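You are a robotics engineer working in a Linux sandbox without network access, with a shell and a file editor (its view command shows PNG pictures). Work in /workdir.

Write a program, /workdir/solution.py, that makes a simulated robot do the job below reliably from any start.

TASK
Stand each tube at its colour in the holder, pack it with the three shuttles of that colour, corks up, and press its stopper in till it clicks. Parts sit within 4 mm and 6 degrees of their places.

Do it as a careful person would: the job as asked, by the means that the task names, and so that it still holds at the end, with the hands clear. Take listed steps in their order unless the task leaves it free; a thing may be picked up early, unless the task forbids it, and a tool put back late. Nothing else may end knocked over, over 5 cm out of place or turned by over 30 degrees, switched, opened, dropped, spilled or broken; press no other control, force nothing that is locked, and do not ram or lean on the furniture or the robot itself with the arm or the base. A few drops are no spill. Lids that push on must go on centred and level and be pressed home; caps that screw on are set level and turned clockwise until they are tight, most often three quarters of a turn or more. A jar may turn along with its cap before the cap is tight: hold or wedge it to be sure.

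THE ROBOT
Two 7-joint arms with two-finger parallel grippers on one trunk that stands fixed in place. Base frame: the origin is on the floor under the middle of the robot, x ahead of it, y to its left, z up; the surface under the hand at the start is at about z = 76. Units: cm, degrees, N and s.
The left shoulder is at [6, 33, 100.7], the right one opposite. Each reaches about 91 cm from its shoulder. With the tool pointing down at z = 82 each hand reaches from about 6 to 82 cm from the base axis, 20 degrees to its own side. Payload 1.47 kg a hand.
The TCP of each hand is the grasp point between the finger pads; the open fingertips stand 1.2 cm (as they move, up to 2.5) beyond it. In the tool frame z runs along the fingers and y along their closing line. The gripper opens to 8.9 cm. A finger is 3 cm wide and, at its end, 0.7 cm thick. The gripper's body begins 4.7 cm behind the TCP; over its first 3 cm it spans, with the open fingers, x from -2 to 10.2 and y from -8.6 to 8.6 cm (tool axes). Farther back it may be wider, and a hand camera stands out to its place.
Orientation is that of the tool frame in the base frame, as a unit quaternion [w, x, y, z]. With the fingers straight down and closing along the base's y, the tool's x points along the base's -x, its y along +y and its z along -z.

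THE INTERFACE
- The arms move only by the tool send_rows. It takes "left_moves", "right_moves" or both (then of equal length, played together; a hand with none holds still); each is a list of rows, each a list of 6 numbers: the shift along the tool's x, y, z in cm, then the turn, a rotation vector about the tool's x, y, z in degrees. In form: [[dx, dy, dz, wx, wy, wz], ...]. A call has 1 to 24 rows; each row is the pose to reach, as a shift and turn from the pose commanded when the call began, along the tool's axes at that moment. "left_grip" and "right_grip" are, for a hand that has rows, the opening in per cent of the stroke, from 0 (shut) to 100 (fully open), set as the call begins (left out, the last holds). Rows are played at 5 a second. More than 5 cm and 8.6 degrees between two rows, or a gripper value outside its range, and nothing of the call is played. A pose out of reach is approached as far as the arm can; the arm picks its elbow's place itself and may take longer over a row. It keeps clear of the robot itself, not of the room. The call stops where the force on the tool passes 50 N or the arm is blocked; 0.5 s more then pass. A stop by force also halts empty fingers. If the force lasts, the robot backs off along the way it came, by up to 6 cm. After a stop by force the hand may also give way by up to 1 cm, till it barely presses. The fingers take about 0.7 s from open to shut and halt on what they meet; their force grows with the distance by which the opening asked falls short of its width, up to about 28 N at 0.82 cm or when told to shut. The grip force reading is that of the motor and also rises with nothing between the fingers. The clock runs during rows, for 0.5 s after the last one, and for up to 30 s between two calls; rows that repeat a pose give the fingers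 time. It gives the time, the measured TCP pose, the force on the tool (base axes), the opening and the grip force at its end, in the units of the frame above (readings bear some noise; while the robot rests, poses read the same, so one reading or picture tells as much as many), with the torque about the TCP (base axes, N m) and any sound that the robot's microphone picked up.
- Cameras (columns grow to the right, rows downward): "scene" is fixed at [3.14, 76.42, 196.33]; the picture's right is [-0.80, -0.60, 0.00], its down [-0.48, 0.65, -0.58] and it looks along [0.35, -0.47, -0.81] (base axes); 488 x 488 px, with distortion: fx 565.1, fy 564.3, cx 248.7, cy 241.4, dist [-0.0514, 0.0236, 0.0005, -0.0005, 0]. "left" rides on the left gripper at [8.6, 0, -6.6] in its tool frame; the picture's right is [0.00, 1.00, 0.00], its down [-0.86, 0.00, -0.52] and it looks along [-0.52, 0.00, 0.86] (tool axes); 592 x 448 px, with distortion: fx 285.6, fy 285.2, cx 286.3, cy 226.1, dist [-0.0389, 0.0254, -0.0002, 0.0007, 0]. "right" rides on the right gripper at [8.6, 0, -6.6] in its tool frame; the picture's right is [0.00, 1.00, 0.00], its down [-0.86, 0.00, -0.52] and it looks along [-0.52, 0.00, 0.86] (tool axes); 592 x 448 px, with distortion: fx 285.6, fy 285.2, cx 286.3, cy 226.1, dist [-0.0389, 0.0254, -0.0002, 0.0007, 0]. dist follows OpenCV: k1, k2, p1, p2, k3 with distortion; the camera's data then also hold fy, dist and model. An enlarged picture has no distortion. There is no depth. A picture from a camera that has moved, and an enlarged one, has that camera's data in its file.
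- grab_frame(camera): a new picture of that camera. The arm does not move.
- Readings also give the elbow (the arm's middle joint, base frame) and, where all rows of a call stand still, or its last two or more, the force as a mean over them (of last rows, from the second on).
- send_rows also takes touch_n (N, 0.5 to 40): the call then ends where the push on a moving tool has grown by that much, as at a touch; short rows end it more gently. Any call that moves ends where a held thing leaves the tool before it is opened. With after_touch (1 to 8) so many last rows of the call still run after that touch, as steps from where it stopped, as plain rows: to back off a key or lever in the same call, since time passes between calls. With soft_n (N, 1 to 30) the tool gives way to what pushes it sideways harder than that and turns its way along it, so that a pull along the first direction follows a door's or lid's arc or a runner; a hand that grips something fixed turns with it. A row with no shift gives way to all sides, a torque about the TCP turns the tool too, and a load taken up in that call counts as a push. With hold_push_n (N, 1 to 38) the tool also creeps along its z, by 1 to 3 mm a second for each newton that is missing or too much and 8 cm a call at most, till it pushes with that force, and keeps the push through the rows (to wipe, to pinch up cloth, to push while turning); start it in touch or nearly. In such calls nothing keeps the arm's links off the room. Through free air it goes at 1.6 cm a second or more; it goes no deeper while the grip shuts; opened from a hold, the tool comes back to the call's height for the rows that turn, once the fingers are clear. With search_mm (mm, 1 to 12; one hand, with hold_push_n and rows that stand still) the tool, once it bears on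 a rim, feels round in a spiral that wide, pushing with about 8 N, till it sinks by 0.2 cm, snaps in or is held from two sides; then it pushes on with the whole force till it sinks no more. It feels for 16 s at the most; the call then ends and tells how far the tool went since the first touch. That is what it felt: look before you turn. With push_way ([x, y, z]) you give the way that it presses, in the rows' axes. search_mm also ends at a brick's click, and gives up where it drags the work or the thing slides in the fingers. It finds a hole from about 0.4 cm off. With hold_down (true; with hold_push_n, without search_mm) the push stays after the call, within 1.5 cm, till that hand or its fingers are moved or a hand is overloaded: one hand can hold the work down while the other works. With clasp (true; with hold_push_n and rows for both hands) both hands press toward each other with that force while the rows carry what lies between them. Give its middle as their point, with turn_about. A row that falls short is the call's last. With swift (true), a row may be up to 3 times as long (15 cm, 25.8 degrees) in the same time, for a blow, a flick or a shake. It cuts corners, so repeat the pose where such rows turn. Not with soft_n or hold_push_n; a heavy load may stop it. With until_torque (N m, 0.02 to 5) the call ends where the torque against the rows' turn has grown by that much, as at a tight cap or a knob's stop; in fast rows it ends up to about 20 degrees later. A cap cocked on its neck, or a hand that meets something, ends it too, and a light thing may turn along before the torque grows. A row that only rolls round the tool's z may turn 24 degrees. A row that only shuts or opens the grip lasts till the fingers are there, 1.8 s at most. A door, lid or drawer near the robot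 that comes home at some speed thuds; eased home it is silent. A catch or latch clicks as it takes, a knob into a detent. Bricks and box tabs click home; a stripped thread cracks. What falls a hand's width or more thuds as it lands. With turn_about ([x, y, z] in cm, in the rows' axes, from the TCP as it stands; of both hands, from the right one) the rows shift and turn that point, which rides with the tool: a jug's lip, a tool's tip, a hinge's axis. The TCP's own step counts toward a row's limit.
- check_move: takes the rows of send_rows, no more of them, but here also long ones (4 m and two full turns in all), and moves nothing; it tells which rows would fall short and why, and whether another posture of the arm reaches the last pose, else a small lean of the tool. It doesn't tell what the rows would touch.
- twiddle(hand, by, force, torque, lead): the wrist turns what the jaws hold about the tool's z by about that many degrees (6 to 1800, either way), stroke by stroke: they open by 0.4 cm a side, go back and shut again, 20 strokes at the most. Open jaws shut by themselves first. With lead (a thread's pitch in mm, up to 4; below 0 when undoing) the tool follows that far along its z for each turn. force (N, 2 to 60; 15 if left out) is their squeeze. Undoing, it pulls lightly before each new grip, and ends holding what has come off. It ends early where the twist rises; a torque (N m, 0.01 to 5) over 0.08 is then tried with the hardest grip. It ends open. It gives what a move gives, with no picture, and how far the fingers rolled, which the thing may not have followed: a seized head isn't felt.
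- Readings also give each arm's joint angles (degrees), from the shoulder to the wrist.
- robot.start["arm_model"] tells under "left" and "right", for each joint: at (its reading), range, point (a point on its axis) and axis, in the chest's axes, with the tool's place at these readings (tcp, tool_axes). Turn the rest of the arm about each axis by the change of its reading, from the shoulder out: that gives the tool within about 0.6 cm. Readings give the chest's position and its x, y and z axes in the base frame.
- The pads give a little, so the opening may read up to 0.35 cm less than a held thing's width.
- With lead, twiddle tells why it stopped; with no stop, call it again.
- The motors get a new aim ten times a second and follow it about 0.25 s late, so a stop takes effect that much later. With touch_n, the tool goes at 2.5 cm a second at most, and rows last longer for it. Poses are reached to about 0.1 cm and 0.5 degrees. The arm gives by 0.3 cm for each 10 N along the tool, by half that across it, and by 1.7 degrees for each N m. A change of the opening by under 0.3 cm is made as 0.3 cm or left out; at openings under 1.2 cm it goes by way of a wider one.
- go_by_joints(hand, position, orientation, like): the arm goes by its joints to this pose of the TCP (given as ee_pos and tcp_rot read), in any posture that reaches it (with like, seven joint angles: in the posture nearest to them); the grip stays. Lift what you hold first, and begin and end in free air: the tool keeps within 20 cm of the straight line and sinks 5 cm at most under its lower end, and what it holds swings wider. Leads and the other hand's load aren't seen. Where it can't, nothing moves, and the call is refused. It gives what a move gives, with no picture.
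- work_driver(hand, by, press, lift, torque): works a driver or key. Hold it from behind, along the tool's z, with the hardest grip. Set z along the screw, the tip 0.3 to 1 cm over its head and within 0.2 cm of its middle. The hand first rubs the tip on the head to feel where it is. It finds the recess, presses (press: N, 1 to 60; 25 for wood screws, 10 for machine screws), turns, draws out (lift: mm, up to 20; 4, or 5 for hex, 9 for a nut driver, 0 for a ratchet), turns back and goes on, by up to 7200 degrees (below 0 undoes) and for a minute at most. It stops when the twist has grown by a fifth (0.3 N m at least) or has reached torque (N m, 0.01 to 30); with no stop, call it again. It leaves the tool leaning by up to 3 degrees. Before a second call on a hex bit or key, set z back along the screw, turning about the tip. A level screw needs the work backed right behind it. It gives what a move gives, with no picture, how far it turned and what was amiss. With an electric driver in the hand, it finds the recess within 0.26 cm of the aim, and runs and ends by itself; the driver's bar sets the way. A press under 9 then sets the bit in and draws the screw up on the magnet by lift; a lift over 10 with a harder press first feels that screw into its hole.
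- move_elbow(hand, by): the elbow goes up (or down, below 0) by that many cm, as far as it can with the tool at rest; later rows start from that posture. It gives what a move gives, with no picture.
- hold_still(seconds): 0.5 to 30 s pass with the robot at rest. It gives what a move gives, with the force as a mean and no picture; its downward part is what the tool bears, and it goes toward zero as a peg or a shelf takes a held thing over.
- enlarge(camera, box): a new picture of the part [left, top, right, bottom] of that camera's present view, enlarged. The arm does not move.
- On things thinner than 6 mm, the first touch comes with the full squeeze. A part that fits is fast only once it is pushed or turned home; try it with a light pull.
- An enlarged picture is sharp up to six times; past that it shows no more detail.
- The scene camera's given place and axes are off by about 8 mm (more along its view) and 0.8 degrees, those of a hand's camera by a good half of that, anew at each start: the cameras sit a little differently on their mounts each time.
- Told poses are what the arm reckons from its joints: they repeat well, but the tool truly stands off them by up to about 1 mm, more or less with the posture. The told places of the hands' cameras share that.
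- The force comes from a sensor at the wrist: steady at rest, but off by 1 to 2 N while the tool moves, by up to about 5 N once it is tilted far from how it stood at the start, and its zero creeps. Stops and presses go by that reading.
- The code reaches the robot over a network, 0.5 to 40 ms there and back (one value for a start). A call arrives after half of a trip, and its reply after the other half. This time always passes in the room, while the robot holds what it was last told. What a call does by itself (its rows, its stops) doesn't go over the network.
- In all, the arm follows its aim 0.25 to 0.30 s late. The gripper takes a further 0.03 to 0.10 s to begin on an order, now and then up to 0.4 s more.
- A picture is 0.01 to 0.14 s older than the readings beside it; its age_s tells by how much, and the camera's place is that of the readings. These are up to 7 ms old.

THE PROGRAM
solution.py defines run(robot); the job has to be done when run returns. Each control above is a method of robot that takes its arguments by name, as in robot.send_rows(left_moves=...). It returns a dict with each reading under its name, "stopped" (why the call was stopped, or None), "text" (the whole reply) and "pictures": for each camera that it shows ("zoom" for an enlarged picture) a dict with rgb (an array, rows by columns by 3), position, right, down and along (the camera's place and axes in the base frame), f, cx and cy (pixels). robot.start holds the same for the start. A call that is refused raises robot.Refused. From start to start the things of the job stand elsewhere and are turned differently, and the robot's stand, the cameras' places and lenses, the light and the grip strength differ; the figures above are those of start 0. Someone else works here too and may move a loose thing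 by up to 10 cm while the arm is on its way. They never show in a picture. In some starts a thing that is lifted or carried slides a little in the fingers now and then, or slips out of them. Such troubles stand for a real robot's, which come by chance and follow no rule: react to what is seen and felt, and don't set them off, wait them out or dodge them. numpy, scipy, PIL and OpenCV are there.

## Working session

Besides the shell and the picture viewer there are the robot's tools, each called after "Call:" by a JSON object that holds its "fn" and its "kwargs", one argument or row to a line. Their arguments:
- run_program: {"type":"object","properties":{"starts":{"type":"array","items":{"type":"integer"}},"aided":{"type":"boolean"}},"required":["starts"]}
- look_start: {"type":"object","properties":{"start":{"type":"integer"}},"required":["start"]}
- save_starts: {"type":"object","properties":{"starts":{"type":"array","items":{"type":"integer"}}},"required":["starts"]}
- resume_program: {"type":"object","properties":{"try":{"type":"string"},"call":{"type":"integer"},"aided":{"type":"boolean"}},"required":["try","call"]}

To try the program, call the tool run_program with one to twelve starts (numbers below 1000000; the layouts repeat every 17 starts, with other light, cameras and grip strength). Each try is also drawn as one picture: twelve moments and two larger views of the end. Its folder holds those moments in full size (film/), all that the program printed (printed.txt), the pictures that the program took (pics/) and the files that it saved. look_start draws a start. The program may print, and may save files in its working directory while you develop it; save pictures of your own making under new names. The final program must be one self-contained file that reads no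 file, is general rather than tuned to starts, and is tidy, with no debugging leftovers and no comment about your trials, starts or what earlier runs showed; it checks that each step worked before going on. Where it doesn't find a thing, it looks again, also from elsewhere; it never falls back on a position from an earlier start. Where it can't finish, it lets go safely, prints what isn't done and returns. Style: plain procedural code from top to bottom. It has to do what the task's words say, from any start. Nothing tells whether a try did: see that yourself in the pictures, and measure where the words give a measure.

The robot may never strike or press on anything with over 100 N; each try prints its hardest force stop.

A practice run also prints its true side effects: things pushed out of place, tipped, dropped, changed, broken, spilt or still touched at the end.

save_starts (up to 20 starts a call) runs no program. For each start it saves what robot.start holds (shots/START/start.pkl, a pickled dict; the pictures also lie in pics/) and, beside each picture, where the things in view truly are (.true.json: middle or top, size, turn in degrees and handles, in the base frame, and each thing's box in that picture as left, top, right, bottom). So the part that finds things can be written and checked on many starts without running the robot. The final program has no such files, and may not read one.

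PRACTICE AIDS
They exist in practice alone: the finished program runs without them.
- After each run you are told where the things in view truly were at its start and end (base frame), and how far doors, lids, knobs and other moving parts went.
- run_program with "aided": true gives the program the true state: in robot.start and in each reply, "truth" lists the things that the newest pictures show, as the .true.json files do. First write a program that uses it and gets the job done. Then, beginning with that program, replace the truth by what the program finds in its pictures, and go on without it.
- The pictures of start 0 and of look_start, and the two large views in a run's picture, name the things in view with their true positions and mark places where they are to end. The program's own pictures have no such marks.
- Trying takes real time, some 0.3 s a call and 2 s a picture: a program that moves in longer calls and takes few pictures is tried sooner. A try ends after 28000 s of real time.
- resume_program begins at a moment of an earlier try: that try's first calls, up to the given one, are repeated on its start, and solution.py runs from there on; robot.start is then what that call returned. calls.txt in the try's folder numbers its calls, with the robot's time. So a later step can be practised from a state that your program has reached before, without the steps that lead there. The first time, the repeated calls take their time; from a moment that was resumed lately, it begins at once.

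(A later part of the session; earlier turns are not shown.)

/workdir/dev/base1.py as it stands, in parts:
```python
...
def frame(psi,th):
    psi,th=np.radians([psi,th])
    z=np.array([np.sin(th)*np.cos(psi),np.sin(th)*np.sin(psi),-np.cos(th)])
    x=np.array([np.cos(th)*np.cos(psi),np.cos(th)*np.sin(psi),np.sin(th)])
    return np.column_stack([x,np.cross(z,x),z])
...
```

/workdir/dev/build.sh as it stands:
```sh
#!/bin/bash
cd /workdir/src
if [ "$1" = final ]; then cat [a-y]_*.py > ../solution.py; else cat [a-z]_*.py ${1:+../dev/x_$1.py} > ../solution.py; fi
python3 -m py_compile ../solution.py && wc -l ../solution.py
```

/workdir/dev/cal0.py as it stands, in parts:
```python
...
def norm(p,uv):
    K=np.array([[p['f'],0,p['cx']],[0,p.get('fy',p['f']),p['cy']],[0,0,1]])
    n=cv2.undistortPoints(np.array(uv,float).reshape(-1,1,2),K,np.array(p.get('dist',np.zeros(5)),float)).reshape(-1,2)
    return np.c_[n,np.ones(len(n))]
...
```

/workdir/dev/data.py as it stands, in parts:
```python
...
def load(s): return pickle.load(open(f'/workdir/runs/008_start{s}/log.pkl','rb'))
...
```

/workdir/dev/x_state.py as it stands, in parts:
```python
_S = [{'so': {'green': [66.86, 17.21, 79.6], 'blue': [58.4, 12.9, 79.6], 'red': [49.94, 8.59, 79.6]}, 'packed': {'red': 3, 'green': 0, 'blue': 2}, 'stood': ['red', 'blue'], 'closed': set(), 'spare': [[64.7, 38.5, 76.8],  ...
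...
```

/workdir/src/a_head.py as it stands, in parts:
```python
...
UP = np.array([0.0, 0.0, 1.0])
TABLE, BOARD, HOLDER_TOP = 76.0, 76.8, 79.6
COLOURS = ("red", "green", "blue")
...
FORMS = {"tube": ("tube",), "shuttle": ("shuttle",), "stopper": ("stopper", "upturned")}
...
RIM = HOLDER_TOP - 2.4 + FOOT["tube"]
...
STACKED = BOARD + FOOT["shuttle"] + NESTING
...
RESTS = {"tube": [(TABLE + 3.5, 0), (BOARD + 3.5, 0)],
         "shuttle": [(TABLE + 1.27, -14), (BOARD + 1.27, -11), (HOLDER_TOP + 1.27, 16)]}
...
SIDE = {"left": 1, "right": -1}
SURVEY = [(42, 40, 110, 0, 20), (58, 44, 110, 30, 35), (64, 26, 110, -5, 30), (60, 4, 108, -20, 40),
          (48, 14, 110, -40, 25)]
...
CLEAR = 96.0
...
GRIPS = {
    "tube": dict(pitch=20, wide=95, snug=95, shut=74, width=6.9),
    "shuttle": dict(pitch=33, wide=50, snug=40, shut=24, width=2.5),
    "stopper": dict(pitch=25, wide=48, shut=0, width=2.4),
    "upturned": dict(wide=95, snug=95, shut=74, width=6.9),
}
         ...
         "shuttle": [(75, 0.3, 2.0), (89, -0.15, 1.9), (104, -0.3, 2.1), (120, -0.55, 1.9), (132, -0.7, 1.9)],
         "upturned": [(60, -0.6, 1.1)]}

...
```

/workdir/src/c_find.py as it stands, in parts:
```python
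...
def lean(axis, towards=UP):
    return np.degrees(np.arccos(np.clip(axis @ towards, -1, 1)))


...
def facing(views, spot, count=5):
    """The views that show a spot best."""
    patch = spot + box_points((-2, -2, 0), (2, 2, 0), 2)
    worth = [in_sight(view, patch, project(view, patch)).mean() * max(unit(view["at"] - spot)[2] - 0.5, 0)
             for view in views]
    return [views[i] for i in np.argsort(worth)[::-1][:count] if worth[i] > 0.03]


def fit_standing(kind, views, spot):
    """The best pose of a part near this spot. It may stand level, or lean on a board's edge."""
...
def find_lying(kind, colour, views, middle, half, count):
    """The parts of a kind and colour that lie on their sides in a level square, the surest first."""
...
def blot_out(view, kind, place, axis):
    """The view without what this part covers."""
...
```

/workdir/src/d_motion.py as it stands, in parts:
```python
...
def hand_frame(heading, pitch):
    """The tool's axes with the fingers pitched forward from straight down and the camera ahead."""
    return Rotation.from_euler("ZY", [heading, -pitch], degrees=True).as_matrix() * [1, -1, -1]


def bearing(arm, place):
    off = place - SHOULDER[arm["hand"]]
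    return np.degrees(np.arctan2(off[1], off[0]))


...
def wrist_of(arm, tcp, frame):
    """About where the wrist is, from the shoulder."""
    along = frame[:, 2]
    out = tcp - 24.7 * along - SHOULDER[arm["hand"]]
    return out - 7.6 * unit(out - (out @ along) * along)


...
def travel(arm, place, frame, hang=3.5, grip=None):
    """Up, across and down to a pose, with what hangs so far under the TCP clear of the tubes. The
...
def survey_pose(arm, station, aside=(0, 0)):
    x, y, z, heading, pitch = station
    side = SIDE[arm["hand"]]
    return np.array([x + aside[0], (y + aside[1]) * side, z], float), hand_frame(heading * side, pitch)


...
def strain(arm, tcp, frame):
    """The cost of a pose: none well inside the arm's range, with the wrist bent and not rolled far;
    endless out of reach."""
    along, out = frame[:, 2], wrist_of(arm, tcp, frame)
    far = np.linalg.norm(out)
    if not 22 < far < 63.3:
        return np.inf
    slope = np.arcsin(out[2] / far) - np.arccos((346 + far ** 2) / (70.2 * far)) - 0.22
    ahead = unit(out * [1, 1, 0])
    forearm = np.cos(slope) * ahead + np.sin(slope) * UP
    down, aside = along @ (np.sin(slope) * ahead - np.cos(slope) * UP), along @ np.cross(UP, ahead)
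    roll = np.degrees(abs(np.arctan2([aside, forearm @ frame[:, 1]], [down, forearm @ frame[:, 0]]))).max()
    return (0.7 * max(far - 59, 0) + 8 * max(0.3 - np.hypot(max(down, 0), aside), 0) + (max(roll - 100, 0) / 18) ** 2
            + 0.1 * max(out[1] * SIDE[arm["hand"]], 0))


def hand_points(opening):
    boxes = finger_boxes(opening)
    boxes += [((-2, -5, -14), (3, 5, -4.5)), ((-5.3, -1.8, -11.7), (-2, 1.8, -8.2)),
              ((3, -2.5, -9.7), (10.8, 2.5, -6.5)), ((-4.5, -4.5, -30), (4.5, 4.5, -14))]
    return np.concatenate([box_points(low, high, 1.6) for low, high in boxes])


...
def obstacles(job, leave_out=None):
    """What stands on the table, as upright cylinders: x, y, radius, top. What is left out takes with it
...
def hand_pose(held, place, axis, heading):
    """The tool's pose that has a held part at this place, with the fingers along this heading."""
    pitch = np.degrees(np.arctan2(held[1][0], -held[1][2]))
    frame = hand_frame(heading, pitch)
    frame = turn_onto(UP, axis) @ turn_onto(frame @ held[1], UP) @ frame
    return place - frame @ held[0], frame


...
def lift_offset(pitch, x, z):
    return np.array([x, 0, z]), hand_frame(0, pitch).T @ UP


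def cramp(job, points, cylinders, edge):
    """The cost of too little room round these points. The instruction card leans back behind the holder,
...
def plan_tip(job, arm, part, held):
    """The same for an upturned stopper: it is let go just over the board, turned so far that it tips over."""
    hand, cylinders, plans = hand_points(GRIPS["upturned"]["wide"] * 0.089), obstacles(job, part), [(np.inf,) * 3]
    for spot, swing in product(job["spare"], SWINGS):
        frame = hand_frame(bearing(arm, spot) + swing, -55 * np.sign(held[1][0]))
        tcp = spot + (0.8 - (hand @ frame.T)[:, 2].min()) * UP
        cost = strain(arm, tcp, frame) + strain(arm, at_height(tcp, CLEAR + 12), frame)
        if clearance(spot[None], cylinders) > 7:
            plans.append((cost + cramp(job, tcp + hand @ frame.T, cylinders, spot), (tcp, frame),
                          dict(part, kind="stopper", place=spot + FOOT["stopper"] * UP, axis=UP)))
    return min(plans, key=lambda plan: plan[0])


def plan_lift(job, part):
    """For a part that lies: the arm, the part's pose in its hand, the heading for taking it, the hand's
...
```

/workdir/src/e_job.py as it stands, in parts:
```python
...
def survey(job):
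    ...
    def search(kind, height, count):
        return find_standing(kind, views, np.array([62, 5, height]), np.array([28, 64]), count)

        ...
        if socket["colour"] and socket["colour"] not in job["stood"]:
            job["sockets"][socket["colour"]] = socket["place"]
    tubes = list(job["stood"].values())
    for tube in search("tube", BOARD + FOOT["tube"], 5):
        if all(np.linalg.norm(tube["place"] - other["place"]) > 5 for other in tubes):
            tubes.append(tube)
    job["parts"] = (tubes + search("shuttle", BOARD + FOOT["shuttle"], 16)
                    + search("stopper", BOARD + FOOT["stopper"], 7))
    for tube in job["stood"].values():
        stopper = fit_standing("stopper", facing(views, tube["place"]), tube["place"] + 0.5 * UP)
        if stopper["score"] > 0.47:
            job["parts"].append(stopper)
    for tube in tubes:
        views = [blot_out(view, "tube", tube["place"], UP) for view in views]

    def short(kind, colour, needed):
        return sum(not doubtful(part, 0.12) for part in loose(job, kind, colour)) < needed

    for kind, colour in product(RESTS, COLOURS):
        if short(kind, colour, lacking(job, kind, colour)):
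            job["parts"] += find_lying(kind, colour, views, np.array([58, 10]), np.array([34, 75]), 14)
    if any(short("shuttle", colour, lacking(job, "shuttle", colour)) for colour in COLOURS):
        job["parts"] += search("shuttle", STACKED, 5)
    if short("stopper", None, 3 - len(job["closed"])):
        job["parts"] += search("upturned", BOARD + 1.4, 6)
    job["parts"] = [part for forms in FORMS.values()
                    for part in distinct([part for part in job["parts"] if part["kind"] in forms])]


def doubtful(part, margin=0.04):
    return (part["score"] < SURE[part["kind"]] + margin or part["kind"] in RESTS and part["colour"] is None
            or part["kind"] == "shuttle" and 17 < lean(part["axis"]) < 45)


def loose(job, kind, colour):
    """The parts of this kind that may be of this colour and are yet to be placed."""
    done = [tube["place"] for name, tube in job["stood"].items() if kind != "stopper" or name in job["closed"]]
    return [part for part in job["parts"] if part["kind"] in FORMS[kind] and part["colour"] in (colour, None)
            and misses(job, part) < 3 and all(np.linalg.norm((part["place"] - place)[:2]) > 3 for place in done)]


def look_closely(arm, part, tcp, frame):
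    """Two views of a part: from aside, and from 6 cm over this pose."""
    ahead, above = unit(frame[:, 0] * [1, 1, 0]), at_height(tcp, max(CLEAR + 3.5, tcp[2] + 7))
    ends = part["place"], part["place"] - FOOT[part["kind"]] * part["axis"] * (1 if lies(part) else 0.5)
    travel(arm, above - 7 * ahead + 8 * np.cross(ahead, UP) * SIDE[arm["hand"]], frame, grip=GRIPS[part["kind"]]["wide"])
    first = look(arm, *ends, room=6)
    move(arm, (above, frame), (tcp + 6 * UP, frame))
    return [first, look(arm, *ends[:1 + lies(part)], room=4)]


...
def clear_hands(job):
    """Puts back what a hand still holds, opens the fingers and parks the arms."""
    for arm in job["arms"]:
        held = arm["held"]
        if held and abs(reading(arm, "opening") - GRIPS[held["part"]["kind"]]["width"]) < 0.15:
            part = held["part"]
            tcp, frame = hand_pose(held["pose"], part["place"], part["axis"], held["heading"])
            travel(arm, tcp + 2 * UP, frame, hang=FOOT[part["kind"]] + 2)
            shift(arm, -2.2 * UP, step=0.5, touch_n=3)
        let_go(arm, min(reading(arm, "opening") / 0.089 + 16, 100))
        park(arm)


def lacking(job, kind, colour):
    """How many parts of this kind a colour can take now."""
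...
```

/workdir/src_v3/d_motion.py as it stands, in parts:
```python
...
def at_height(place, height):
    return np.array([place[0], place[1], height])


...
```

View /workdir/runs/026_start166/film.png

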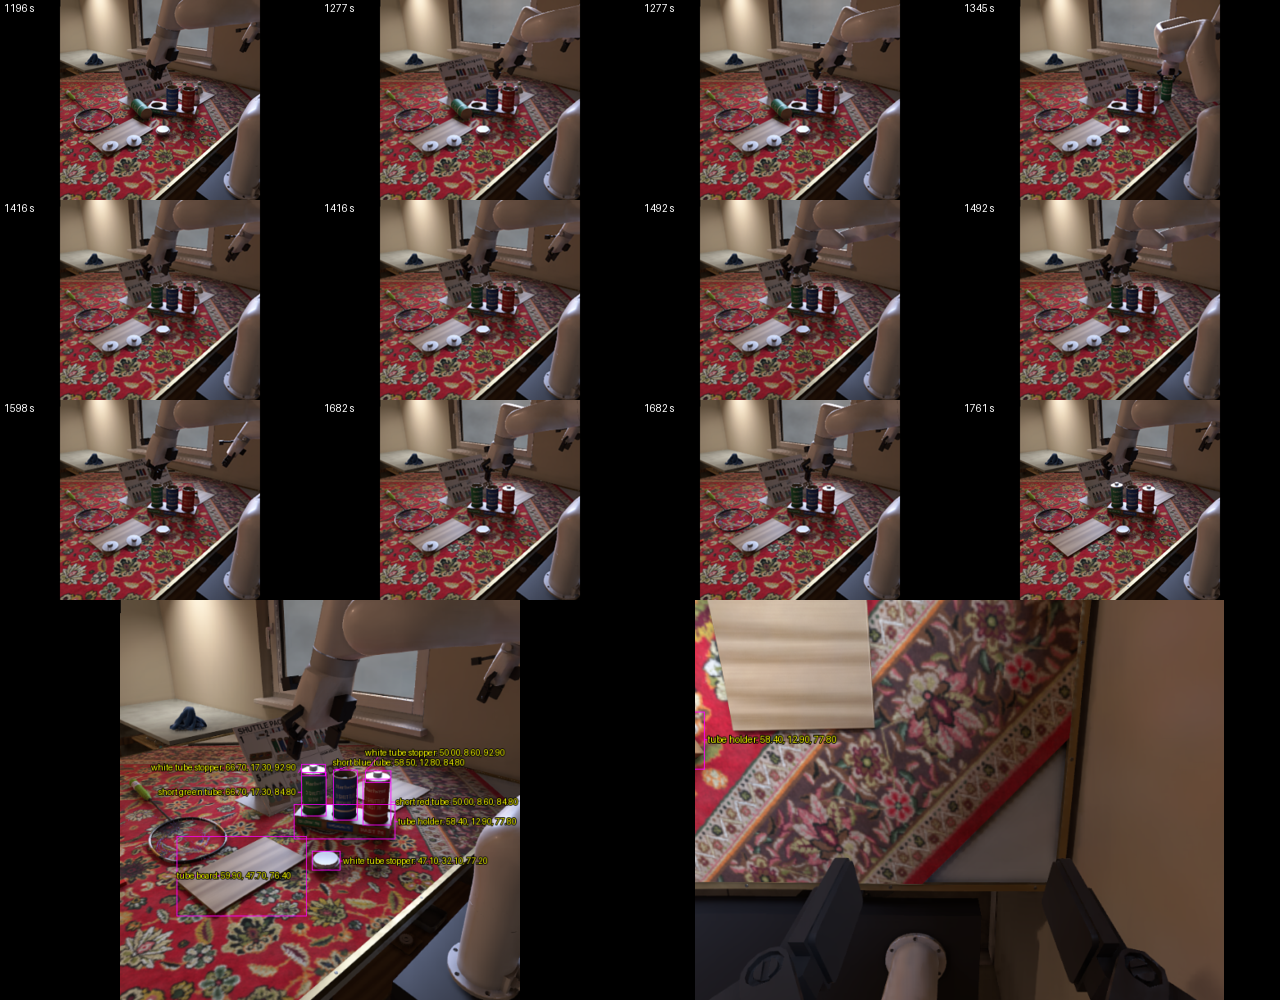

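```bash
cd /workdir/dev; cat > t44.py <<'E'
from rl import *
for d in sorted(glob.glob('/workdir/runs/017_*')+glob.glob('/workdir/runs/020_*')+glob.glob('/workdir/runs/026_*')):
    L=pickle.load(open(d+'/log.pkl','rb'))['log']; best=(99,); far=(-99,)
    for l in L:
        if 'now' not in l or 'left_ee_pos' not in l['now'] or 'unfold' in l['stack']: continue
        a,b=np.array(l['now']['left_ee_pos']),np.array(l['now']['right_ee_pos'])
        best=min(best,(round(np.linalg.norm((a-b)[:2]),1),a.round().tolist(),b.round().tolist(),l['stack'][-4:-2]))
        far=max(far,(round(max(-a[1],b[1]),1),))
    print(d[-12:],best,far)
E
python3 t44.py; cat t37.py
```

```text
017_start131 (np.float64(30.4), [42.0, 40.0, 110.0], [51.0, 11.0, 103.0], ['lower_in', 'line_up']) (np.float64(10.9),)
017_start132 (np.float64(23.9), [42.0, 40.0, 110.0], [46.0, 16.0, 104.0], ['park', 'travel']) (np.float64(16.8),)
017_start133 (np.float64(24.2), [42.0, 40.0, 110.0], [51.0, 17.0, 100.0], ['count_inside', 'look_down']) (np.float64(17.6),)
017_start134 (np.float64(35.1), [42.0, 40.0, 110.0], [50.0, 6.0, 104.0], ['park', 'travel']) (np.float64(6.2),)
017_start135 (np.float64(37.5), [42.0, 40.0, 110.0], [52.0, 4.0, 103.0], ['lower_in', 'line_up']) (np.float64(3.9),)
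017_start136 (np.float64(24.5), [42.0, 40.0, 110.0], [45.0, 16.0, 95.0], ['let_go', 'squeeze']) (np.float64(15.9),)
017_start137 (np.float64(37.1), [42.0, 40.0, 110.0], [50.0, 4.0, 100.0], ['count_inside', 'look_down']) (np.float64(3.8),)
017_start138 (np.float64(31.8), [42.0, -8.0, 105.0], [42.0, -40.0, 110.0], ['park', 'travel']) (np.float64(10.5),)
017_start139 (np.float64(37.4), [42.0, 40.0, 110.0], [42.0, 3.0, 105.0], ['pack_shuttle', 'park']) (np.float64(4.7),)
017_start140 (np.float64(35.9), [42.0, 40.0, 110.0], [44.0, 4.0, 95.0], ['let_go', 'squeeze']) (np.float64(4.0),)
017_start141 (np.float64(36.0), [42.0, 40.0, 110.0], [44.0, 4.0, 103.0], ['lower_in', 'line_up']) (np.float64(4.0),)
017_start145 (np.float64(21.8), [42.0, 40.0, 110.0], [51.0, 20.0, 104.0], ['pack_shuttle', 'park']) (np.float64(20.1),)
020_start162 (np.float64(22.3), [42.0, 40.0, 110.0], [50.0, 19.0, 104.0], ['park', 'travel']) (np.float64(19.7),)
020_start163 (np.float64(40.8), [42.0, 40.0, 110.0], [46.0, -1.0, 104.0], ['pack_shuttle', 'park']) (np.float64(1.1),)
020_start164 (np.float64(16.8), [49.0, -25.0, 86.0], [42.0, -40.0, 110.0], ['let_go', 'squeeze']) (np.float64(25.4),)
020_start165 (np.float64(16.6), [38.0, -24.0, 100.0], [42.0, -40.0, 110.0], ['look_closely', 'travel']) (np.float64(23.8),)
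020_start166 (np.float64(10.2), [34.0, -34.0, 92.0], [42.0, -40.0, 110.0], ['let_go', 'squeeze']) (np.float64(38.7),)
020_start167 (np.float64(18.2), [42.0, 40.0, 110.0], [59.0, 32.0, 87.0], ['work', 'lift_fallen']) (np.float64(32.4),)
026_start166 (np.float64(9.7), [42.0, 41.0, 110.0], [39.0, 31.0, 100.0], ['let_go', 'squeeze']) (np.float64(32.0),)
from lib import *
import lib
C=pickle.load(open('lying.pkl','rb')); rng=np.random.default_rng(0); bad=[]; N=0; costs=[]
lib.plan_put=lambda *a:(0,None,None); lib.misses=lambda *a:1
for name,S,c,tilt,spare in C:
    for k in range(4):
        job=dict(sockets=S,misses=[],spare=spare,arms=[dict(hand=h) for h in SIDE],parts=[dict(kind='tube',place=at_height(p,RIM),axis=UP) for p in S.values()])
        t=rng.uniform(0,6.3); sl=np.radians(-14); a=np.array([np.cos(t)*np.cos(sl),np.sin(t)*np.cos(sl),np.sin(sl)])
        part=dict(kind='shuttle',place=at_height(c+3.05*a,77.27+0.8*(c[2]>78.4)),axis=a); cyl=obstacles(job); prof=np.array(SHAPES['shuttle']['profile'])
        if not all(clearance(at_height(part['place']+h*a,70)[None],cyl)>np.interp(h,*prof.T)-0.4 for h in np.linspace(-7.2,1.2,10)): continue
        N+=1
        try: plan_lift(job,part)
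        except Setback: bad.append((name[-3:],part['place'][:2].round(),round(np.degrees(t)),round(clearance(at_height(part['place'],70)[None],cyl),1)))
print(N,len(bad)); print(*bad,sep='\n')
```

```bash
cd /workdir; python3 - <<'E'
p='src/d_motion.py'; s=open(p).read()
s=s.replace('''    endless out of reach."""
    along, out = frame[:, 2], wrist_of(arm, tcp, frame)
    far = np.linalg.norm(out)
    if not 22 < far < 63.3:
''','''    endless out of reach and by the other hand's parking place."""
    along, out = frame[:, 2], wrist_of(arm, tcp, frame)
    far = np.linalg.norm(out)
    if not 22 < far < 63.3 or np.hypot(tcp[0] - SURVEY[0][0], tcp[1] * SIDE[arm["hand"]] + SURVEY[0][1]) < 20:
''')
open(p,'w').write(s)
p='src/e_job.py'; s=open(p).read()
s=s.replace('''    travel(arm, above - 7 * ahead + 8 * np.cross(ahead, UP) * SIDE[arm["hand"]], frame, grip=GRIPS[part["kind"]]["wide"])
''','''    aside = 8 * np.cross(ahead, UP) * np.sign(tcp[1] + 10 * SIDE[arm["hand"]])
    travel(arm, above - 7 * ahead + aside, frame, grip=GRIPS[part["kind"]]["wide"])
''')
s=s.replace('''    """Puts back what a hand still holds, opens the fingers and parks the arms."""
    for arm in job["arms"]:
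''','''    """Puts back what a hand still holds, opens the fingers and parks the arms, the farther one first."""
    for arm in sorted(job["arms"], key=lambda arm: -np.linalg.norm(arm["aim"][0] - survey_pose(arm, SURVEY[0])[0])):
''')
open(p,'w').write(s)
E
cd dev; cat > t45.py <<'E'
from lib import *
import lib
exec(open('x_state.py').read().split('def _run')[0]); s=_S[0]
S={c:np.array(p) for c,p in s['so'].items()}
job=dict(sockets=S,misses=[],spare=[at_height(p,BOARD) for p in s['spare']],arms=[dict(hand=h) for h in SIDE],parts=[dict(kind='tube',place=at_height(p,RIM),axis=UP) for p in S.values()])
part=dict(kind='upturned',place=np.array([47.16,32.04,77.72]),axis=UP); job['misses'].append(part['place'])
arm=job['arms'][0]; hand=hand_points(95*.089); cyl=obstacles(job,part)
for flip in (1,-1):
    held=lift_offset(60*flip,-0.6*flip,1.1); print(flip,plan_tip(job,arm,part,held)[0])
    for h in range(-168,181,12):
        tcp,fr=hand_pose(held,part['place'],UP,h); pts=tcp+hand@fr.T
        print('  ',h,round(fr[1,1],2),round(pts[:,2].min(),2),round(strain(arm,tcp,fr),1),round(strain(arm,at_height(tcp,CLEAR+3.5),fr),1),round(cramp(job,pts,cyl,part['place']),1))
print(plan_lift(job,part))
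E
python3 t45.py
```

```text
1 0.8290887203056883
   -168 0.98 76.8 17.2 18.0 0
   -156 0.91 76.8 15.5 14.5 0
   -144 0.81 76.8 14.2 11.9 0
   -132 0.67 76.8 13.3 10.5 0
   -120 0.5 76.8 12.8 9.3 0
   -108 0.31 76.8 12.7 8.4 0
   -96 0.1 76.8 12.9 7.6 0
   -84 -0.1 76.8 13.7 6.9 0
   -72 -0.31 76.8 15.1 6.1 0
   -60 -0.5 76.8 17.4 5.2 0
   -48 -0.67 76.8 20.1 4.4 0
   -36 -0.81 76.8 inf inf 0
   -24 -0.91 76.8 inf inf 0
   -12 -0.98 76.8 inf inf 0
   0 -1.0 76.8 18.7 inf 0
   12 -0.98 76.8 inf inf 0
   24 -0.91 76.8 inf inf 0
   36 -0.81 76.8 18.4 inf 0
   48 -0.67 76.8 18.4 3.3 0
   60 -0.5 76.8 15.4 3.8 0
   72 -0.31 76.8 13.0 4.4 0
   84 -0.1 76.8 11.6 5.0 inf
   96 0.1 76.8 10.8 5.6 inf
   108 0.31 76.8 10.7 6.5 inf
   120 0.5 76.8 11.0 7.5 inf
   132 0.67 76.8 11.8 8.9 inf
   144 0.81 76.8 13.1 10.8 inf
   156 0.91 76.8 15.0 14.2 inf
   168 0.98 76.8 17.4 18.3 0
   180 1.0 76.8 19.8 21.4 0
-1 2.4510134726656405
   -168 0.98 72.69 inf inf 0
   -156 0.91 72.69 inf inf 0
   -144 0.81 72.69 1.8 inf 0
   -132 0.67 72.69 0.0 0.0 0
   -120 0.5 72.69 0.0 0.0 0
   -108 0.31 72.69 0.0 0.0 0
   -96 0.1 72.69 0.0 0.0 inf
   -84 -0.1 72.69 0.0 0.0 inf
   -72 -0.31 72.69 0.0 0.0 inf
   -60 -0.5 72.69 0.0 0.0 inf
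   -48 -0.67 72.69 0.0 0.0 inf
   -36 -0.81 72.69 0.0 0.0 inf
   -24 -0.91 72.69 0.0 1.0 inf
   -12 -0.98 72.69 0.1 1.8 0
   0 -1.0 72.69 0.3 2.1 0
   12 -0.98 72.69 0.5 2.3 0
   24 -0.91 72.69 1.0 1.8 0
   36 -0.81 72.69 1.4 1.6 0
   48 -0.67 72.69 1.7 1.9 0
   60 -0.5 72.69 1.9 2.1 0
   72 -0.31 72.69 2.0 2.2 0
   84 -0.1 72.69 2.0 2.1 0
   96 0.1 72.69 1.9 2.0 0
   108 0.31 72.69 1.7 1.8 0
   120 0.5 72.69 1.4 1.5 0
   132 0.67 72.69 1.1 1.2 0
   144 0.81 72.69 inf inf 0
   156 0.91 72.69 inf inf 0
   168 0.98 72.69 inf inf 0
   180 1.0 72.69 15.9 inf 0
[{'hand': 'left'}, (array([-0.6,  0. ,  1.1]), array([ 0.87,  0.  , -0.5 ])), np.float64(-108.0), (array([64.2 , 48.  , 82.72]), array([[ 0.14, -0.97, -0.2 ],
       [-0.56, -0.25,  0.79],
       [-0.82, -0.  , -0.57]])), {'kind': 'stopper', 'place': array([64.2, 48. , 77.8]), 'axis': array([0., 0., 1.])}]
```

```bash
cd /workdir; python3 - <<'E'
p='src/d_motion.py'; s=open(p).read()
s=s.replace('''        frame = hand_frame(bearing(arm, spot) + swing, -55 * np.sign(held[1][0]))
''','''        frame = hand_frame(bearing(arm, spot) + swing, (lean(-held[1]) - 115) * np.sign(held[1][0]))
''')
open(p,'w').write(s)
p='src/a_head.py'; s=open(p).read()
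s=s.replace('''"upturned": [(60, -0.6, 1.1)]''','''"upturned": [(60, -0.6, 1.1), (38, -0.4, 1.0)]''')
open(p,'w').write(s)
E
cd dev; sed -i 's/held=lift_offset(60\*flip,-0.6\*flip,1.1)/held=lift_offset(38*flip,-0.4*flip,1.0)/; s/range(-168,181,12)/range(-168,181,36)/' t45.py; python3 t45.py; python3 state.py 020_start166 019_start160 020_start167 020_start162 020_start163; sed -n 375,381p ../runs/026_start166/calls.txt; tail -2 ../runs/026_start166/calls.txt; head -3 ../runs/026_start166/calls.txt
```

```text
1 2.597587852681026
   -168 0.98 76.74 17.0 16.1 0
   -132 0.67 76.74 11.5 8.8 0
   -96 0.1 76.74 8.7 4.3 0
   -60 -0.5 76.74 9.5 1.3 0
   -24 -0.91 76.74 inf 0.4 0
   12 -0.98 76.74 inf 0.0 0
   48 -0.67 76.74 10.2 0.0 0
   84 -0.1 76.74 7.2 1.9 0
   120 0.5 76.74 9.4 6.1 0
   156 0.91 76.74 14.8 13.3 0
-1 5.586053782241953
   -168 0.98 76.74 inf 2.9 0
   -132 0.67 76.74 0.0 0.0 0
   -96 0.1 76.74 0.0 0.0 0
   -60 -0.5 76.74 0.0 0.0 0
   -24 -0.91 76.74 0.0 0.0 0
   12 -0.98 76.74 0.3 0.3 0
   48 -0.67 76.74 1.1 1.2 0
   84 -0.1 76.74 1.3 1.5 0
   120 0.5 76.74 0.9 1.1 0
   156 0.91 76.74 inf 0.7 0
[{'hand': 'left'}, (array([0.4, 0. , 1. ]), array([-0.62,  0.  , -0.79])), np.float64(-132.0), (array([ 63.7 , -15.3 ,  80.92]), array([[ 0.21,  0.34,  0.92],
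       [ 0.08, -0.94,  0.33],
       [ 0.97, -0.  , -0.22]])), {'kind': 'stopper', 'place': array([ 63.7, -15.3,  77.8]), 'axis': array([0., 0., 1.])}]
1392 ../solution.py
020_start166 779 1196.4 s move_elbow {'red': 3, 'green': 0, 'blue': 2} ['red', 'blue'] set()
019_start160 1155 1686.8 s send_rows {'red': 3, 'green': 3, 'blue': 3} ['red', 'green', 'blue'] {'red', 'green'}
020_start167 988 1426.6 s move_elbow {'red': 3, 'green': 3, 'blue': 3} ['red', 'green', 'blue'] {'red', 'green'}
020_start162 760 1153.6 s send_rows {'red': 3, 'green': 2, 'blue': 2} ['red', 'green', 'blue'] set()
020_start163 898 1354.9 s send_rows {'red': 3, 'green': 2, 'blue': 2} ['red', 'green', 'blue'] set()
375 590.0 s enlarge
376 593.0 s send_rows
377 595.4 s send_rows
378 595.4 s enlarge
379 597.4 s send_rows
380 598.4 s send_rows
381 599.8 s send_rows
1182 1759.8 s send_rows
1183 1760.8 s move_elbow
1 1.8 s send_rows
2 5.7 s go_by_joints
3 7.7 s send_rows
```

```bash
cd /workdir/dev; cut -c1-200 ../runs/026_start166/out.txt | sed -n '5,15p;30,70p'
```

```text
[46 t1245 p12] world 97.6s {'green': array([66.91, 17.21, 79.59]), 'blue': array([58.4, 12.9, 79.6]), 'red': array([49.94,  8.59, 79.6 ])} 
      <tube red [49.94  8.59 92.4 ] lean 0.0 s0.70> 
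      <tube blue [58.4 12.9 92.4] lean 0.0 s0.70> 
      <tube green [77.68 25.25 79.49] lean 89.9 s0.65> 
      <shuttle green [ 71.51 -15.19  84.19] lean 0.0 s0.50> 
      <shuttle green [ 63.88 -23.17  84.21] lean 0.0 s0.49> 
      <shuttle blue [55.78 -7.03 86.67] lean 0.0 s0.44> 
      <shuttle None [ 34.91 -33.73  84.5 ] lean 23.8 s0.43> 
      <stopper None [54.98 56.98 77.64] lean 5.9 s0.73> 
      <stopper None [50.87 47.03 77.64] lean 8.8 s0.70> 
      <upturned None [47.26 31.83 77.69] lean 0.0 s0.62>
[120 t1378 p24] find_standing shuttle -> [<shuttle blue [55.83 -7.1  86.69] lean 0.0 s0.52>]
[130 t1391 p27] fit_held shuttle -> [[-0.67  0.06  1.93] p32.8 r-0.7, 0.52]
[132 t1393 p28] fit_held shuttle -> [[-0.67  0.07  1.93] p32.9 r-0.9, 0.58]
[133 t1395 p28] line_up rim -> [58.46 12.67 92.4 ]
[134 t1399 p28] lower_in rim -> [58.46 12.67 92.4 ]
[141 t1406 p30] count_corks -> 3
[147 t1414 p30] >> pack_shuttle <shuttle green [ 63.88 -23.17  84.21] lean 0.0 s0.49> green
[147 t1414 p30] >> pick_up <shuttle green [ 63.88 -23.17  84.21] lean 0.0 s0.49> [66.81 17.15 92.4 ] <tube green [66.81 17.15 92.4 ] lean 0.0 s0.65>
[147 t1414 p30] plan_grip -> [right, [-0.73  0.    1.87] p33.0 r0.0, -14.36]
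[155 t1424 p32] find_standing shuttle -> [<shuttle green [ 63.84 -23.14  84.12] lean 0.0 s0.56>]
[167 t1439 p35] fit_held shuttle -> [[-0.66  0.08  1.95] p33.3 r-0.3, 0.57]
[169 t1442 p36] fit_held shuttle -> [[-0.67  0.08  1.95] p33.3 r-0.4, 0.58]
[170 t1443 p36] line_up rim -> [66.84 17.08 92.4 ]
[171 t1447 p36] lower_in rim -> [66.84 17.08 92.4 ]
[172 t1448 p36] ['heard: thud']
[178 t1453 p38] count_corks -> 1
[185 t1464 p38] >> pack_shuttle <shuttle green [ 71.51 -15.19  84.19] lean 0.0 s0.50> green
[185 t1464 p38] >> pick_up <shuttle green [ 71.51 -15.19  84.19] lean 0.0 s0.50> [66.84 17.08 92.4 ] <tube green [66.84 17.08 92.4 ] lean 0.0 s0.65>
[185 t1464 p38] plan_grip -> [right, [-0.68  0.    1.94] p38.0 r0.0, 39.21]
[191 t1473 p40] find_standing shuttle -> [<shuttle green [ 71.56 -15.25  84.16] lean 0.0 s0.56>]
[202 t1488 p43] fit_held shuttle -> [[-0.73  0.08  2.15] p37.9 r-0.1, 0.54]
[204 t1491 p44] fit_held shuttle -> [[-0.71  0.07  2.13] p38.1 r-0.0, 0.55]
[205 t1492 p44] line_up rim -> [66.86 17.06 92.4 ]
[206 t1496 p44] lower_in rim -> [66.86 17.06 92.4 ]
[213 t1502 p46] count_corks -> 2
[221 t1513 p46] >> pack_shuttle <shuttle None [ 34.91 -33.73  84.5 ] lean 23.8 s0.43> green
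[221 t1513 p46] >> pick_up <shuttle None [ 34.91 -33.73  84.5 ] lean 23.8 s0.43> [66.86 17.06 92.4 ] <tube green [66.86 17.06 92.4 ] lean 0.0 s0.65>
[221 t1513 p46] plan_grip -> [right, [-0.73  0.    1.87] p33.0 r0.0, -66.44]
[228 t1522 p48] find_standing shuttle -> []
[228 t1522 p48] SETBACK the shuttle isn't where it was
[228 t1522 p48] setback: the shuttle isn't where it was
[228 t1522 p48] >> clear_hands
[237 t1535 p48] >> survey
[271 t1566 p58] world 41.5s {'green': array([66.91, 17.21, 79.59]), 'blue': array([58.4, 12.9, 79.6]), 'red': array([49.94,  8.59, 79.6 ])} 
      <tube red [49.94  8.59 92.4 ] lean 0.0 s0.70> 
      <tube blue [58.46 12.67 92.4 ] lean 0.0 s0.70> 
      <tube green [66.86 17.06 92.4 ] lean 0.0 s0.65> 
      <shuttle green [55.75 -7.16 84.17] lean 0.0 s0.51> 
      <stopper None [55.   56.9  77.81] lean 0.0 s0.72> 
      <stopper None [50.76 47.03 77.62] lean 5.5 s0.68> 
      <upturned None [47.16 32.04 77.72] lean 0.0 s0.67>
```

Call:
{"fn": "resume_program", "kwargs": {
  "try": "020_start166",
  "call": 779,
  "aided": true
}}

```text
start 166: the program ran to its end; ended at 2031 s after 582 calls; force stops 0; side effects: none; picture: runs/027_start166/film.png
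truly, at the start (base frame, cm): tube holder middle [58.4, 12.9, 77.8], turned -153.0 degrees; short green tube middle [64.7, 38.5, 84.4], turned -86.0 degrees; green-band shuttle middle [55.7, -7.7, 81.1], turned 91.0 degrees; green-band shuttle middle [63.9, -23.1, 81.1], turned 91.0 degrees; green-band shuttle middle [71.5, -15.1, 81.1], turned 91.0 degrees; short blue tube middle [63.6, 57.4, 84.4], turned -86.0 degrees; blue-band shuttle middle [53.4, -16.1, 81.1], turned 12.0 degrees; blue-band shuttle middle [63.5, -7.5, 81.1], turned 91.0 degrees; blue-band shuttle middle [73.2, -23.8, 81.1], turned -171.0 degrees; short red tube middle [64.2, 48.0, 84.4], turned -86.0 degrees; red-band shuttle middle [55.1, -27.0, 81.1], turned -164.0 degrees; red-band shuttle middle [63.7, -15.3, 81.1], turned 91.0 degrees; red-band shuttle middle [71.3, -7.3, 81.1], turned 91.0 degrees; white tube stopper middle [54.9, 56.9, 78.0], turned 94.0 degrees; white tube stopper middle [50.7, 47.0, 77.9], turned -60.0 degrees; white tube stopper middle [55.0, 35.3, 78.0], turned -81.0 degrees
truly, at the end (base frame, cm): tube holder middle [58.4, 12.9, 77.8], turned -153.0 degrees; short green tube middle [66.9, 17.3, 84.8], turned 36.0 degrees; green-band shuttle middle [66.8, 17.3, 86.9], turned 143.0 degrees; green-band shuttle middle [66.8, 17.3, 84.4], turned 83.0 degrees; short blue tube middle [58.4, 12.9, 84.8], turned -132.0 degrees; blue-band shuttle middle [58.4, 12.9, 81.9], turned 56.0 degrees; blue-band shuttle middle [58.4, 12.9, 84.4], turned 87.0 degrees; blue-band shuttle middle [58.4, 12.9, 86.9], turned -90.0 degrees; short red tube middle [50.0, 8.6, 84.8], turned -152.0 degrees; red-band shuttle middle [50.0, 8.6, 81.9], turned -100.0 degrees; red-band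 shuttle middle [50.0, 8.6, 84.4], turned 84.0 degrees; red-band shuttle middle [50.0, 8.7, 86.9], turned 123.0 degrees; white tube stopper middle [66.9, 17.3, 92.9], turned 30.0 degrees; white tube stopper middle [50.0, 8.6, 92.9], turned -139.0 degrees; white tube stopper middle [58.4, 12.9, 92.9], turned 32.0 degrees; tube board middle [59.9, 47.7, 76.4], turned -86.0 degrees
15
["the tube isn't between the f", "the shuttle isn't where it w", "the fingers didn't close on "]
```

```bash
cd /workdir/dev; cut -c1-220 ../runs/027_start166/out.txt | grep "lift\|SETBACK\|STOP\|upturned\|heard\|close_tube"; cat t35.py
```

```text
      <upturned None [47.08 32.03 77.72] lean 0.0 s0.66>
[46 t1243 p12] >> lift_fallen <tube green [77.68 25.25 79.49] lean 89.9 s0.65>
[46 t1243 p12] plan_lift -> [left, [11.3  0.   4.6] p110.0 r0.0, -38.35, [[ 53.78 -16.01  80.78], M], <tube green [ 53.4  -16.1   92.38] lean 0.0 s0.65>]
[54 t1282 p14] plan_lift -> [left, [11.3  0.   4.6] p110.0 r0.0, -38.31, [[ 53.78 -16.01  80.78], M], <tube green [ 53.4  -16.1   92.38] lean 0.0 s0.65>]
[60 t1294 p15] SETBACK the tube isn't between the fingers
      <upturned None [47.21 32.   77.72] lean 0.0 s0.66>
[101 t1337 p25] >> lift_fallen <tube green [78.08 26.5  79.46] lean 90.1 s0.66>
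[101 t1337 p25] plan_lift -> [left, [11.3  0.   4.6] p110.0 r0.0, -31.46, [[ 53.78 -16.01  80.78], M], <tube green [ 53.4  -16.1   92.38] lean 0.0 s0.66>]
[108 t1376 p27] plan_lift -> [left, [11.3  0.   4.6] p110.0 r0.0, -31.31, [[ 53.78 -16.01  80.78], M], <tube green [ 53.4  -16.1   92.38] lean 0.0 s0.66>]
[226 t1537 p49] ['heard: thud']
[286 t1612 p61] SETBACK the shuttle isn't where it was
      <upturned None [47.09 32.04 77.76] lean 7.4 s0.68> 
[371 t1744 p79] >> close_tube <stopper None [50.06  8.47 92.25] lean 7.7 s0.48> red
[381 t1756 p82] SETBACK the fingers didn't close on the stopper
      <upturned None [47.17 31.93 77.7 ] lean 0.0 s0.67>
[424 t1802 p92] >> close_tube <stopper None [50.87 47.03 77.63] lean 8.6 s0.71> red
[452 t1864 p98] ['heard: snap']
[460 t1873 p99] >> close_tube <stopper None [54.98 56.99 77.65] lean 5.8 s0.73> green
[488 t1905 p105] ['heard: snap']
[499 t1918 p106] >> lift_fallen <upturned None [47.17 31.93 77.7 ] lean 0.0 s0.67>
[499 t1918 p106] plan_lift -> [left, [0.4 0.  1. ] p-38.0 r0.0, -132.00, [[ 63.7  -15.3   80.92], M], <stopper None [ 63.7 -15.3  77.8] lean 0.0 s0.67>]
[505 t1924 p108] plan_lift -> [left, [0.4 0.  1. ] p-38.0 r0.0, -132.00, [[ 63.7  -15.3   80.92], M], <stopper None [ 63.7 -15.3  77.8] lean 0.0 s0.67>]
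[534 t1974 p109] >> close_tube <stopper None [ 63.7 -15.3  77.8] lean 0.0 s0.67> blue
[564 t2008 p115] ['heard: snap']
from rl import *
ims=[];lab=[]
for name,ns in eval(sys.argv[1]):
    r=Run(name)
    for n in ns:
        v=r.view(n); im=overlay(v,[],mask=False); k=400/max(im.shape); ims.append(cv2.resize(im,None,fx=k,fy=k,interpolation=cv2.INTER_AREA)); lab.append(f'{name[-3:]} {n}')
show(ims,3,1,lab)
```

```bash
cd /workdir; python3 - <<'E'
p='src/e_job.py'; s=open(p).read()
a=s.index('    for tube in job["stood"].values():\n        stopper = fit_standing'); b=s.index('    job["parts"] = [part for forms in FORMS.values()')
s=s[:a]+'''    whole = views
    for tube in tubes:
        views = [blot_out(view, "tube", tube["place"], UP) for view in views]
    for kind, colour in product(RESTS, COLOURS):
        if short(job, kind, colour):
            job["parts"] += find_lying(kind, colour, views, np.array([58, 10]), np.array([34, 75]), 14)
    if any(short(job, "shuttle", colour) for colour in COLOURS):
        job["parts"] += search("shuttle", STACKED, 5)
    if short(job, "stopper", None):
        job["parts"] += search("upturned", BOARD + 1.4, 6)
    for colour in list(job["stood"] if short(job, "stopper", None) else job["closed"]):
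        mouth = job["stood"][colour]["place"]
        stopper = fit_standing("stopper", facing(whole, mouth), mouth + 0.5 * UP)
        if stopper["score"] > 0.47:
            job["parts"].append(stopper)
'''+s[b:]
s=s.replace('''def look_closely(''','''def short(job, kind, colour):
    """Whether fewer parts were found for sure than are needed."""
    needed = 3 - len(job["closed"]) if kind == "stopper" else lacking(job, kind, colour)
    return sum(not doubtful(part, 0.12) for part in loose(job, kind, colour)) < needed


def look_closely(''')
open(p,'w').write(s)
E
sed -n 1,52p src/e_job.py; cd dev; ./build.sh; time python3 mock2.py "[0]" 2>&1 | tail -8
```

```text
# ---------------------------------------------------------------- the steps of the job

def survey(job):
    """Looks over the table with both hands, each time from other places, and notes where everything is."""
    views, aside = [], [(0, 0), (-4, 5), (2, -5)][job["surveys"] % 3]
    job["surveys"] += 1
    for arm in job["arms"]:
        shots = []
        for station in SURVEY:
            glide(arm, survey_pose(arm, station, aside), grip=15)
            shots.append(take_picture(arm))
        park(arm)
        if arm["mount"] is None:
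            arm["mount"] = calibrate([shot[0] for shot in shots])
        if arm["mount"] is not None:
            views += [make_view(picture, arm["mount"], *tool) for picture, *tool in shots]
    if any(arm["mount"] is None for arm in job["arms"]):
        raise Setback("a hand's camera couldn't be set against the table")

    def search(kind, height, count):
        return find_standing(kind, views, np.array([62, 5, height]), np.array([28, 64]), count)

    for socket in search("socket", HOLDER_TOP, 5)[::-1]:
        if socket["colour"] and socket["colour"] not in job["stood"]:
            job["sockets"][socket["colour"]] = socket["place"]
    tubes = list(job["stood"].values())
    for tube in search("tube", BOARD + FOOT["tube"], 5):
        if all(np.linalg.norm(tube["place"] - other["place"]) > 5 for other in tubes):
            tubes.append(tube)
    job["parts"] = (tubes + search("shuttle", BOARD + FOOT["shuttle"], 16)
                    + search("stopper", BOARD + FOOT["stopper"], 7))
    whole = views
    for tube in tubes:
        views = [blot_out(view, "tube", tube["place"], UP) for view in views]
    for kind, colour in product(RESTS, COLOURS):
        if short(job, kind, colour):
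            job["parts"] += find_lying(kind, colour, views, np.array([58, 10]), np.array([34, 75]), 14)
    if any(short(job, "shuttle", colour) for colour in COLOURS):
        job["parts"] += search("shuttle", STACKED, 5)
    if short(job, "stopper", None):
        job["parts"] += search("upturned", BOARD + 1.4, 6)
    for colour in list(job["stood"] if short(job, "stopper", None) else job["closed"]):
        mouth = job["stood"][colour]["place"]
        stopper = fit_standing("stopper", facing(whole, mouth), mouth + 0.5 * UP)
        if stopper["score"] > 0.47:
            job["parts"].append(stopper)
    job["parts"] = [part for forms in FORMS.values()
                    for part in distinct([part for part in job["parts"] if part["kind"] in forms])]


1380 ../solution.py
9 15 j6 11 lim 109 ey 48 ez 114 j4 48 unw 2 []
10 15 j6 13 lim 94 ey 46 ez 119 j4 64 unw 2 []
11 15 j6 12 lim 92 ey 46 ez 124 j4 72 unw 2 []
12 15 j6 12 lim 98 ey 43 ez 120 j4 68 unw 2 []
13 15 j6 13 lim 89 ey 44 ez 118 j4 55 unw 2 []
14 15 j6 13 lim 90 ey 44 ez 124 j4 81 unw 2 []
15 15 j6 10 lim 84 ey 44 ez 119 j4 60 unw 2 []
16 15 j6 12 lim 80 ey 44 ez 119 j4 73 unw 2 []
real	1m38.026s
user	1m30.533s
sys	0m2.834s
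```

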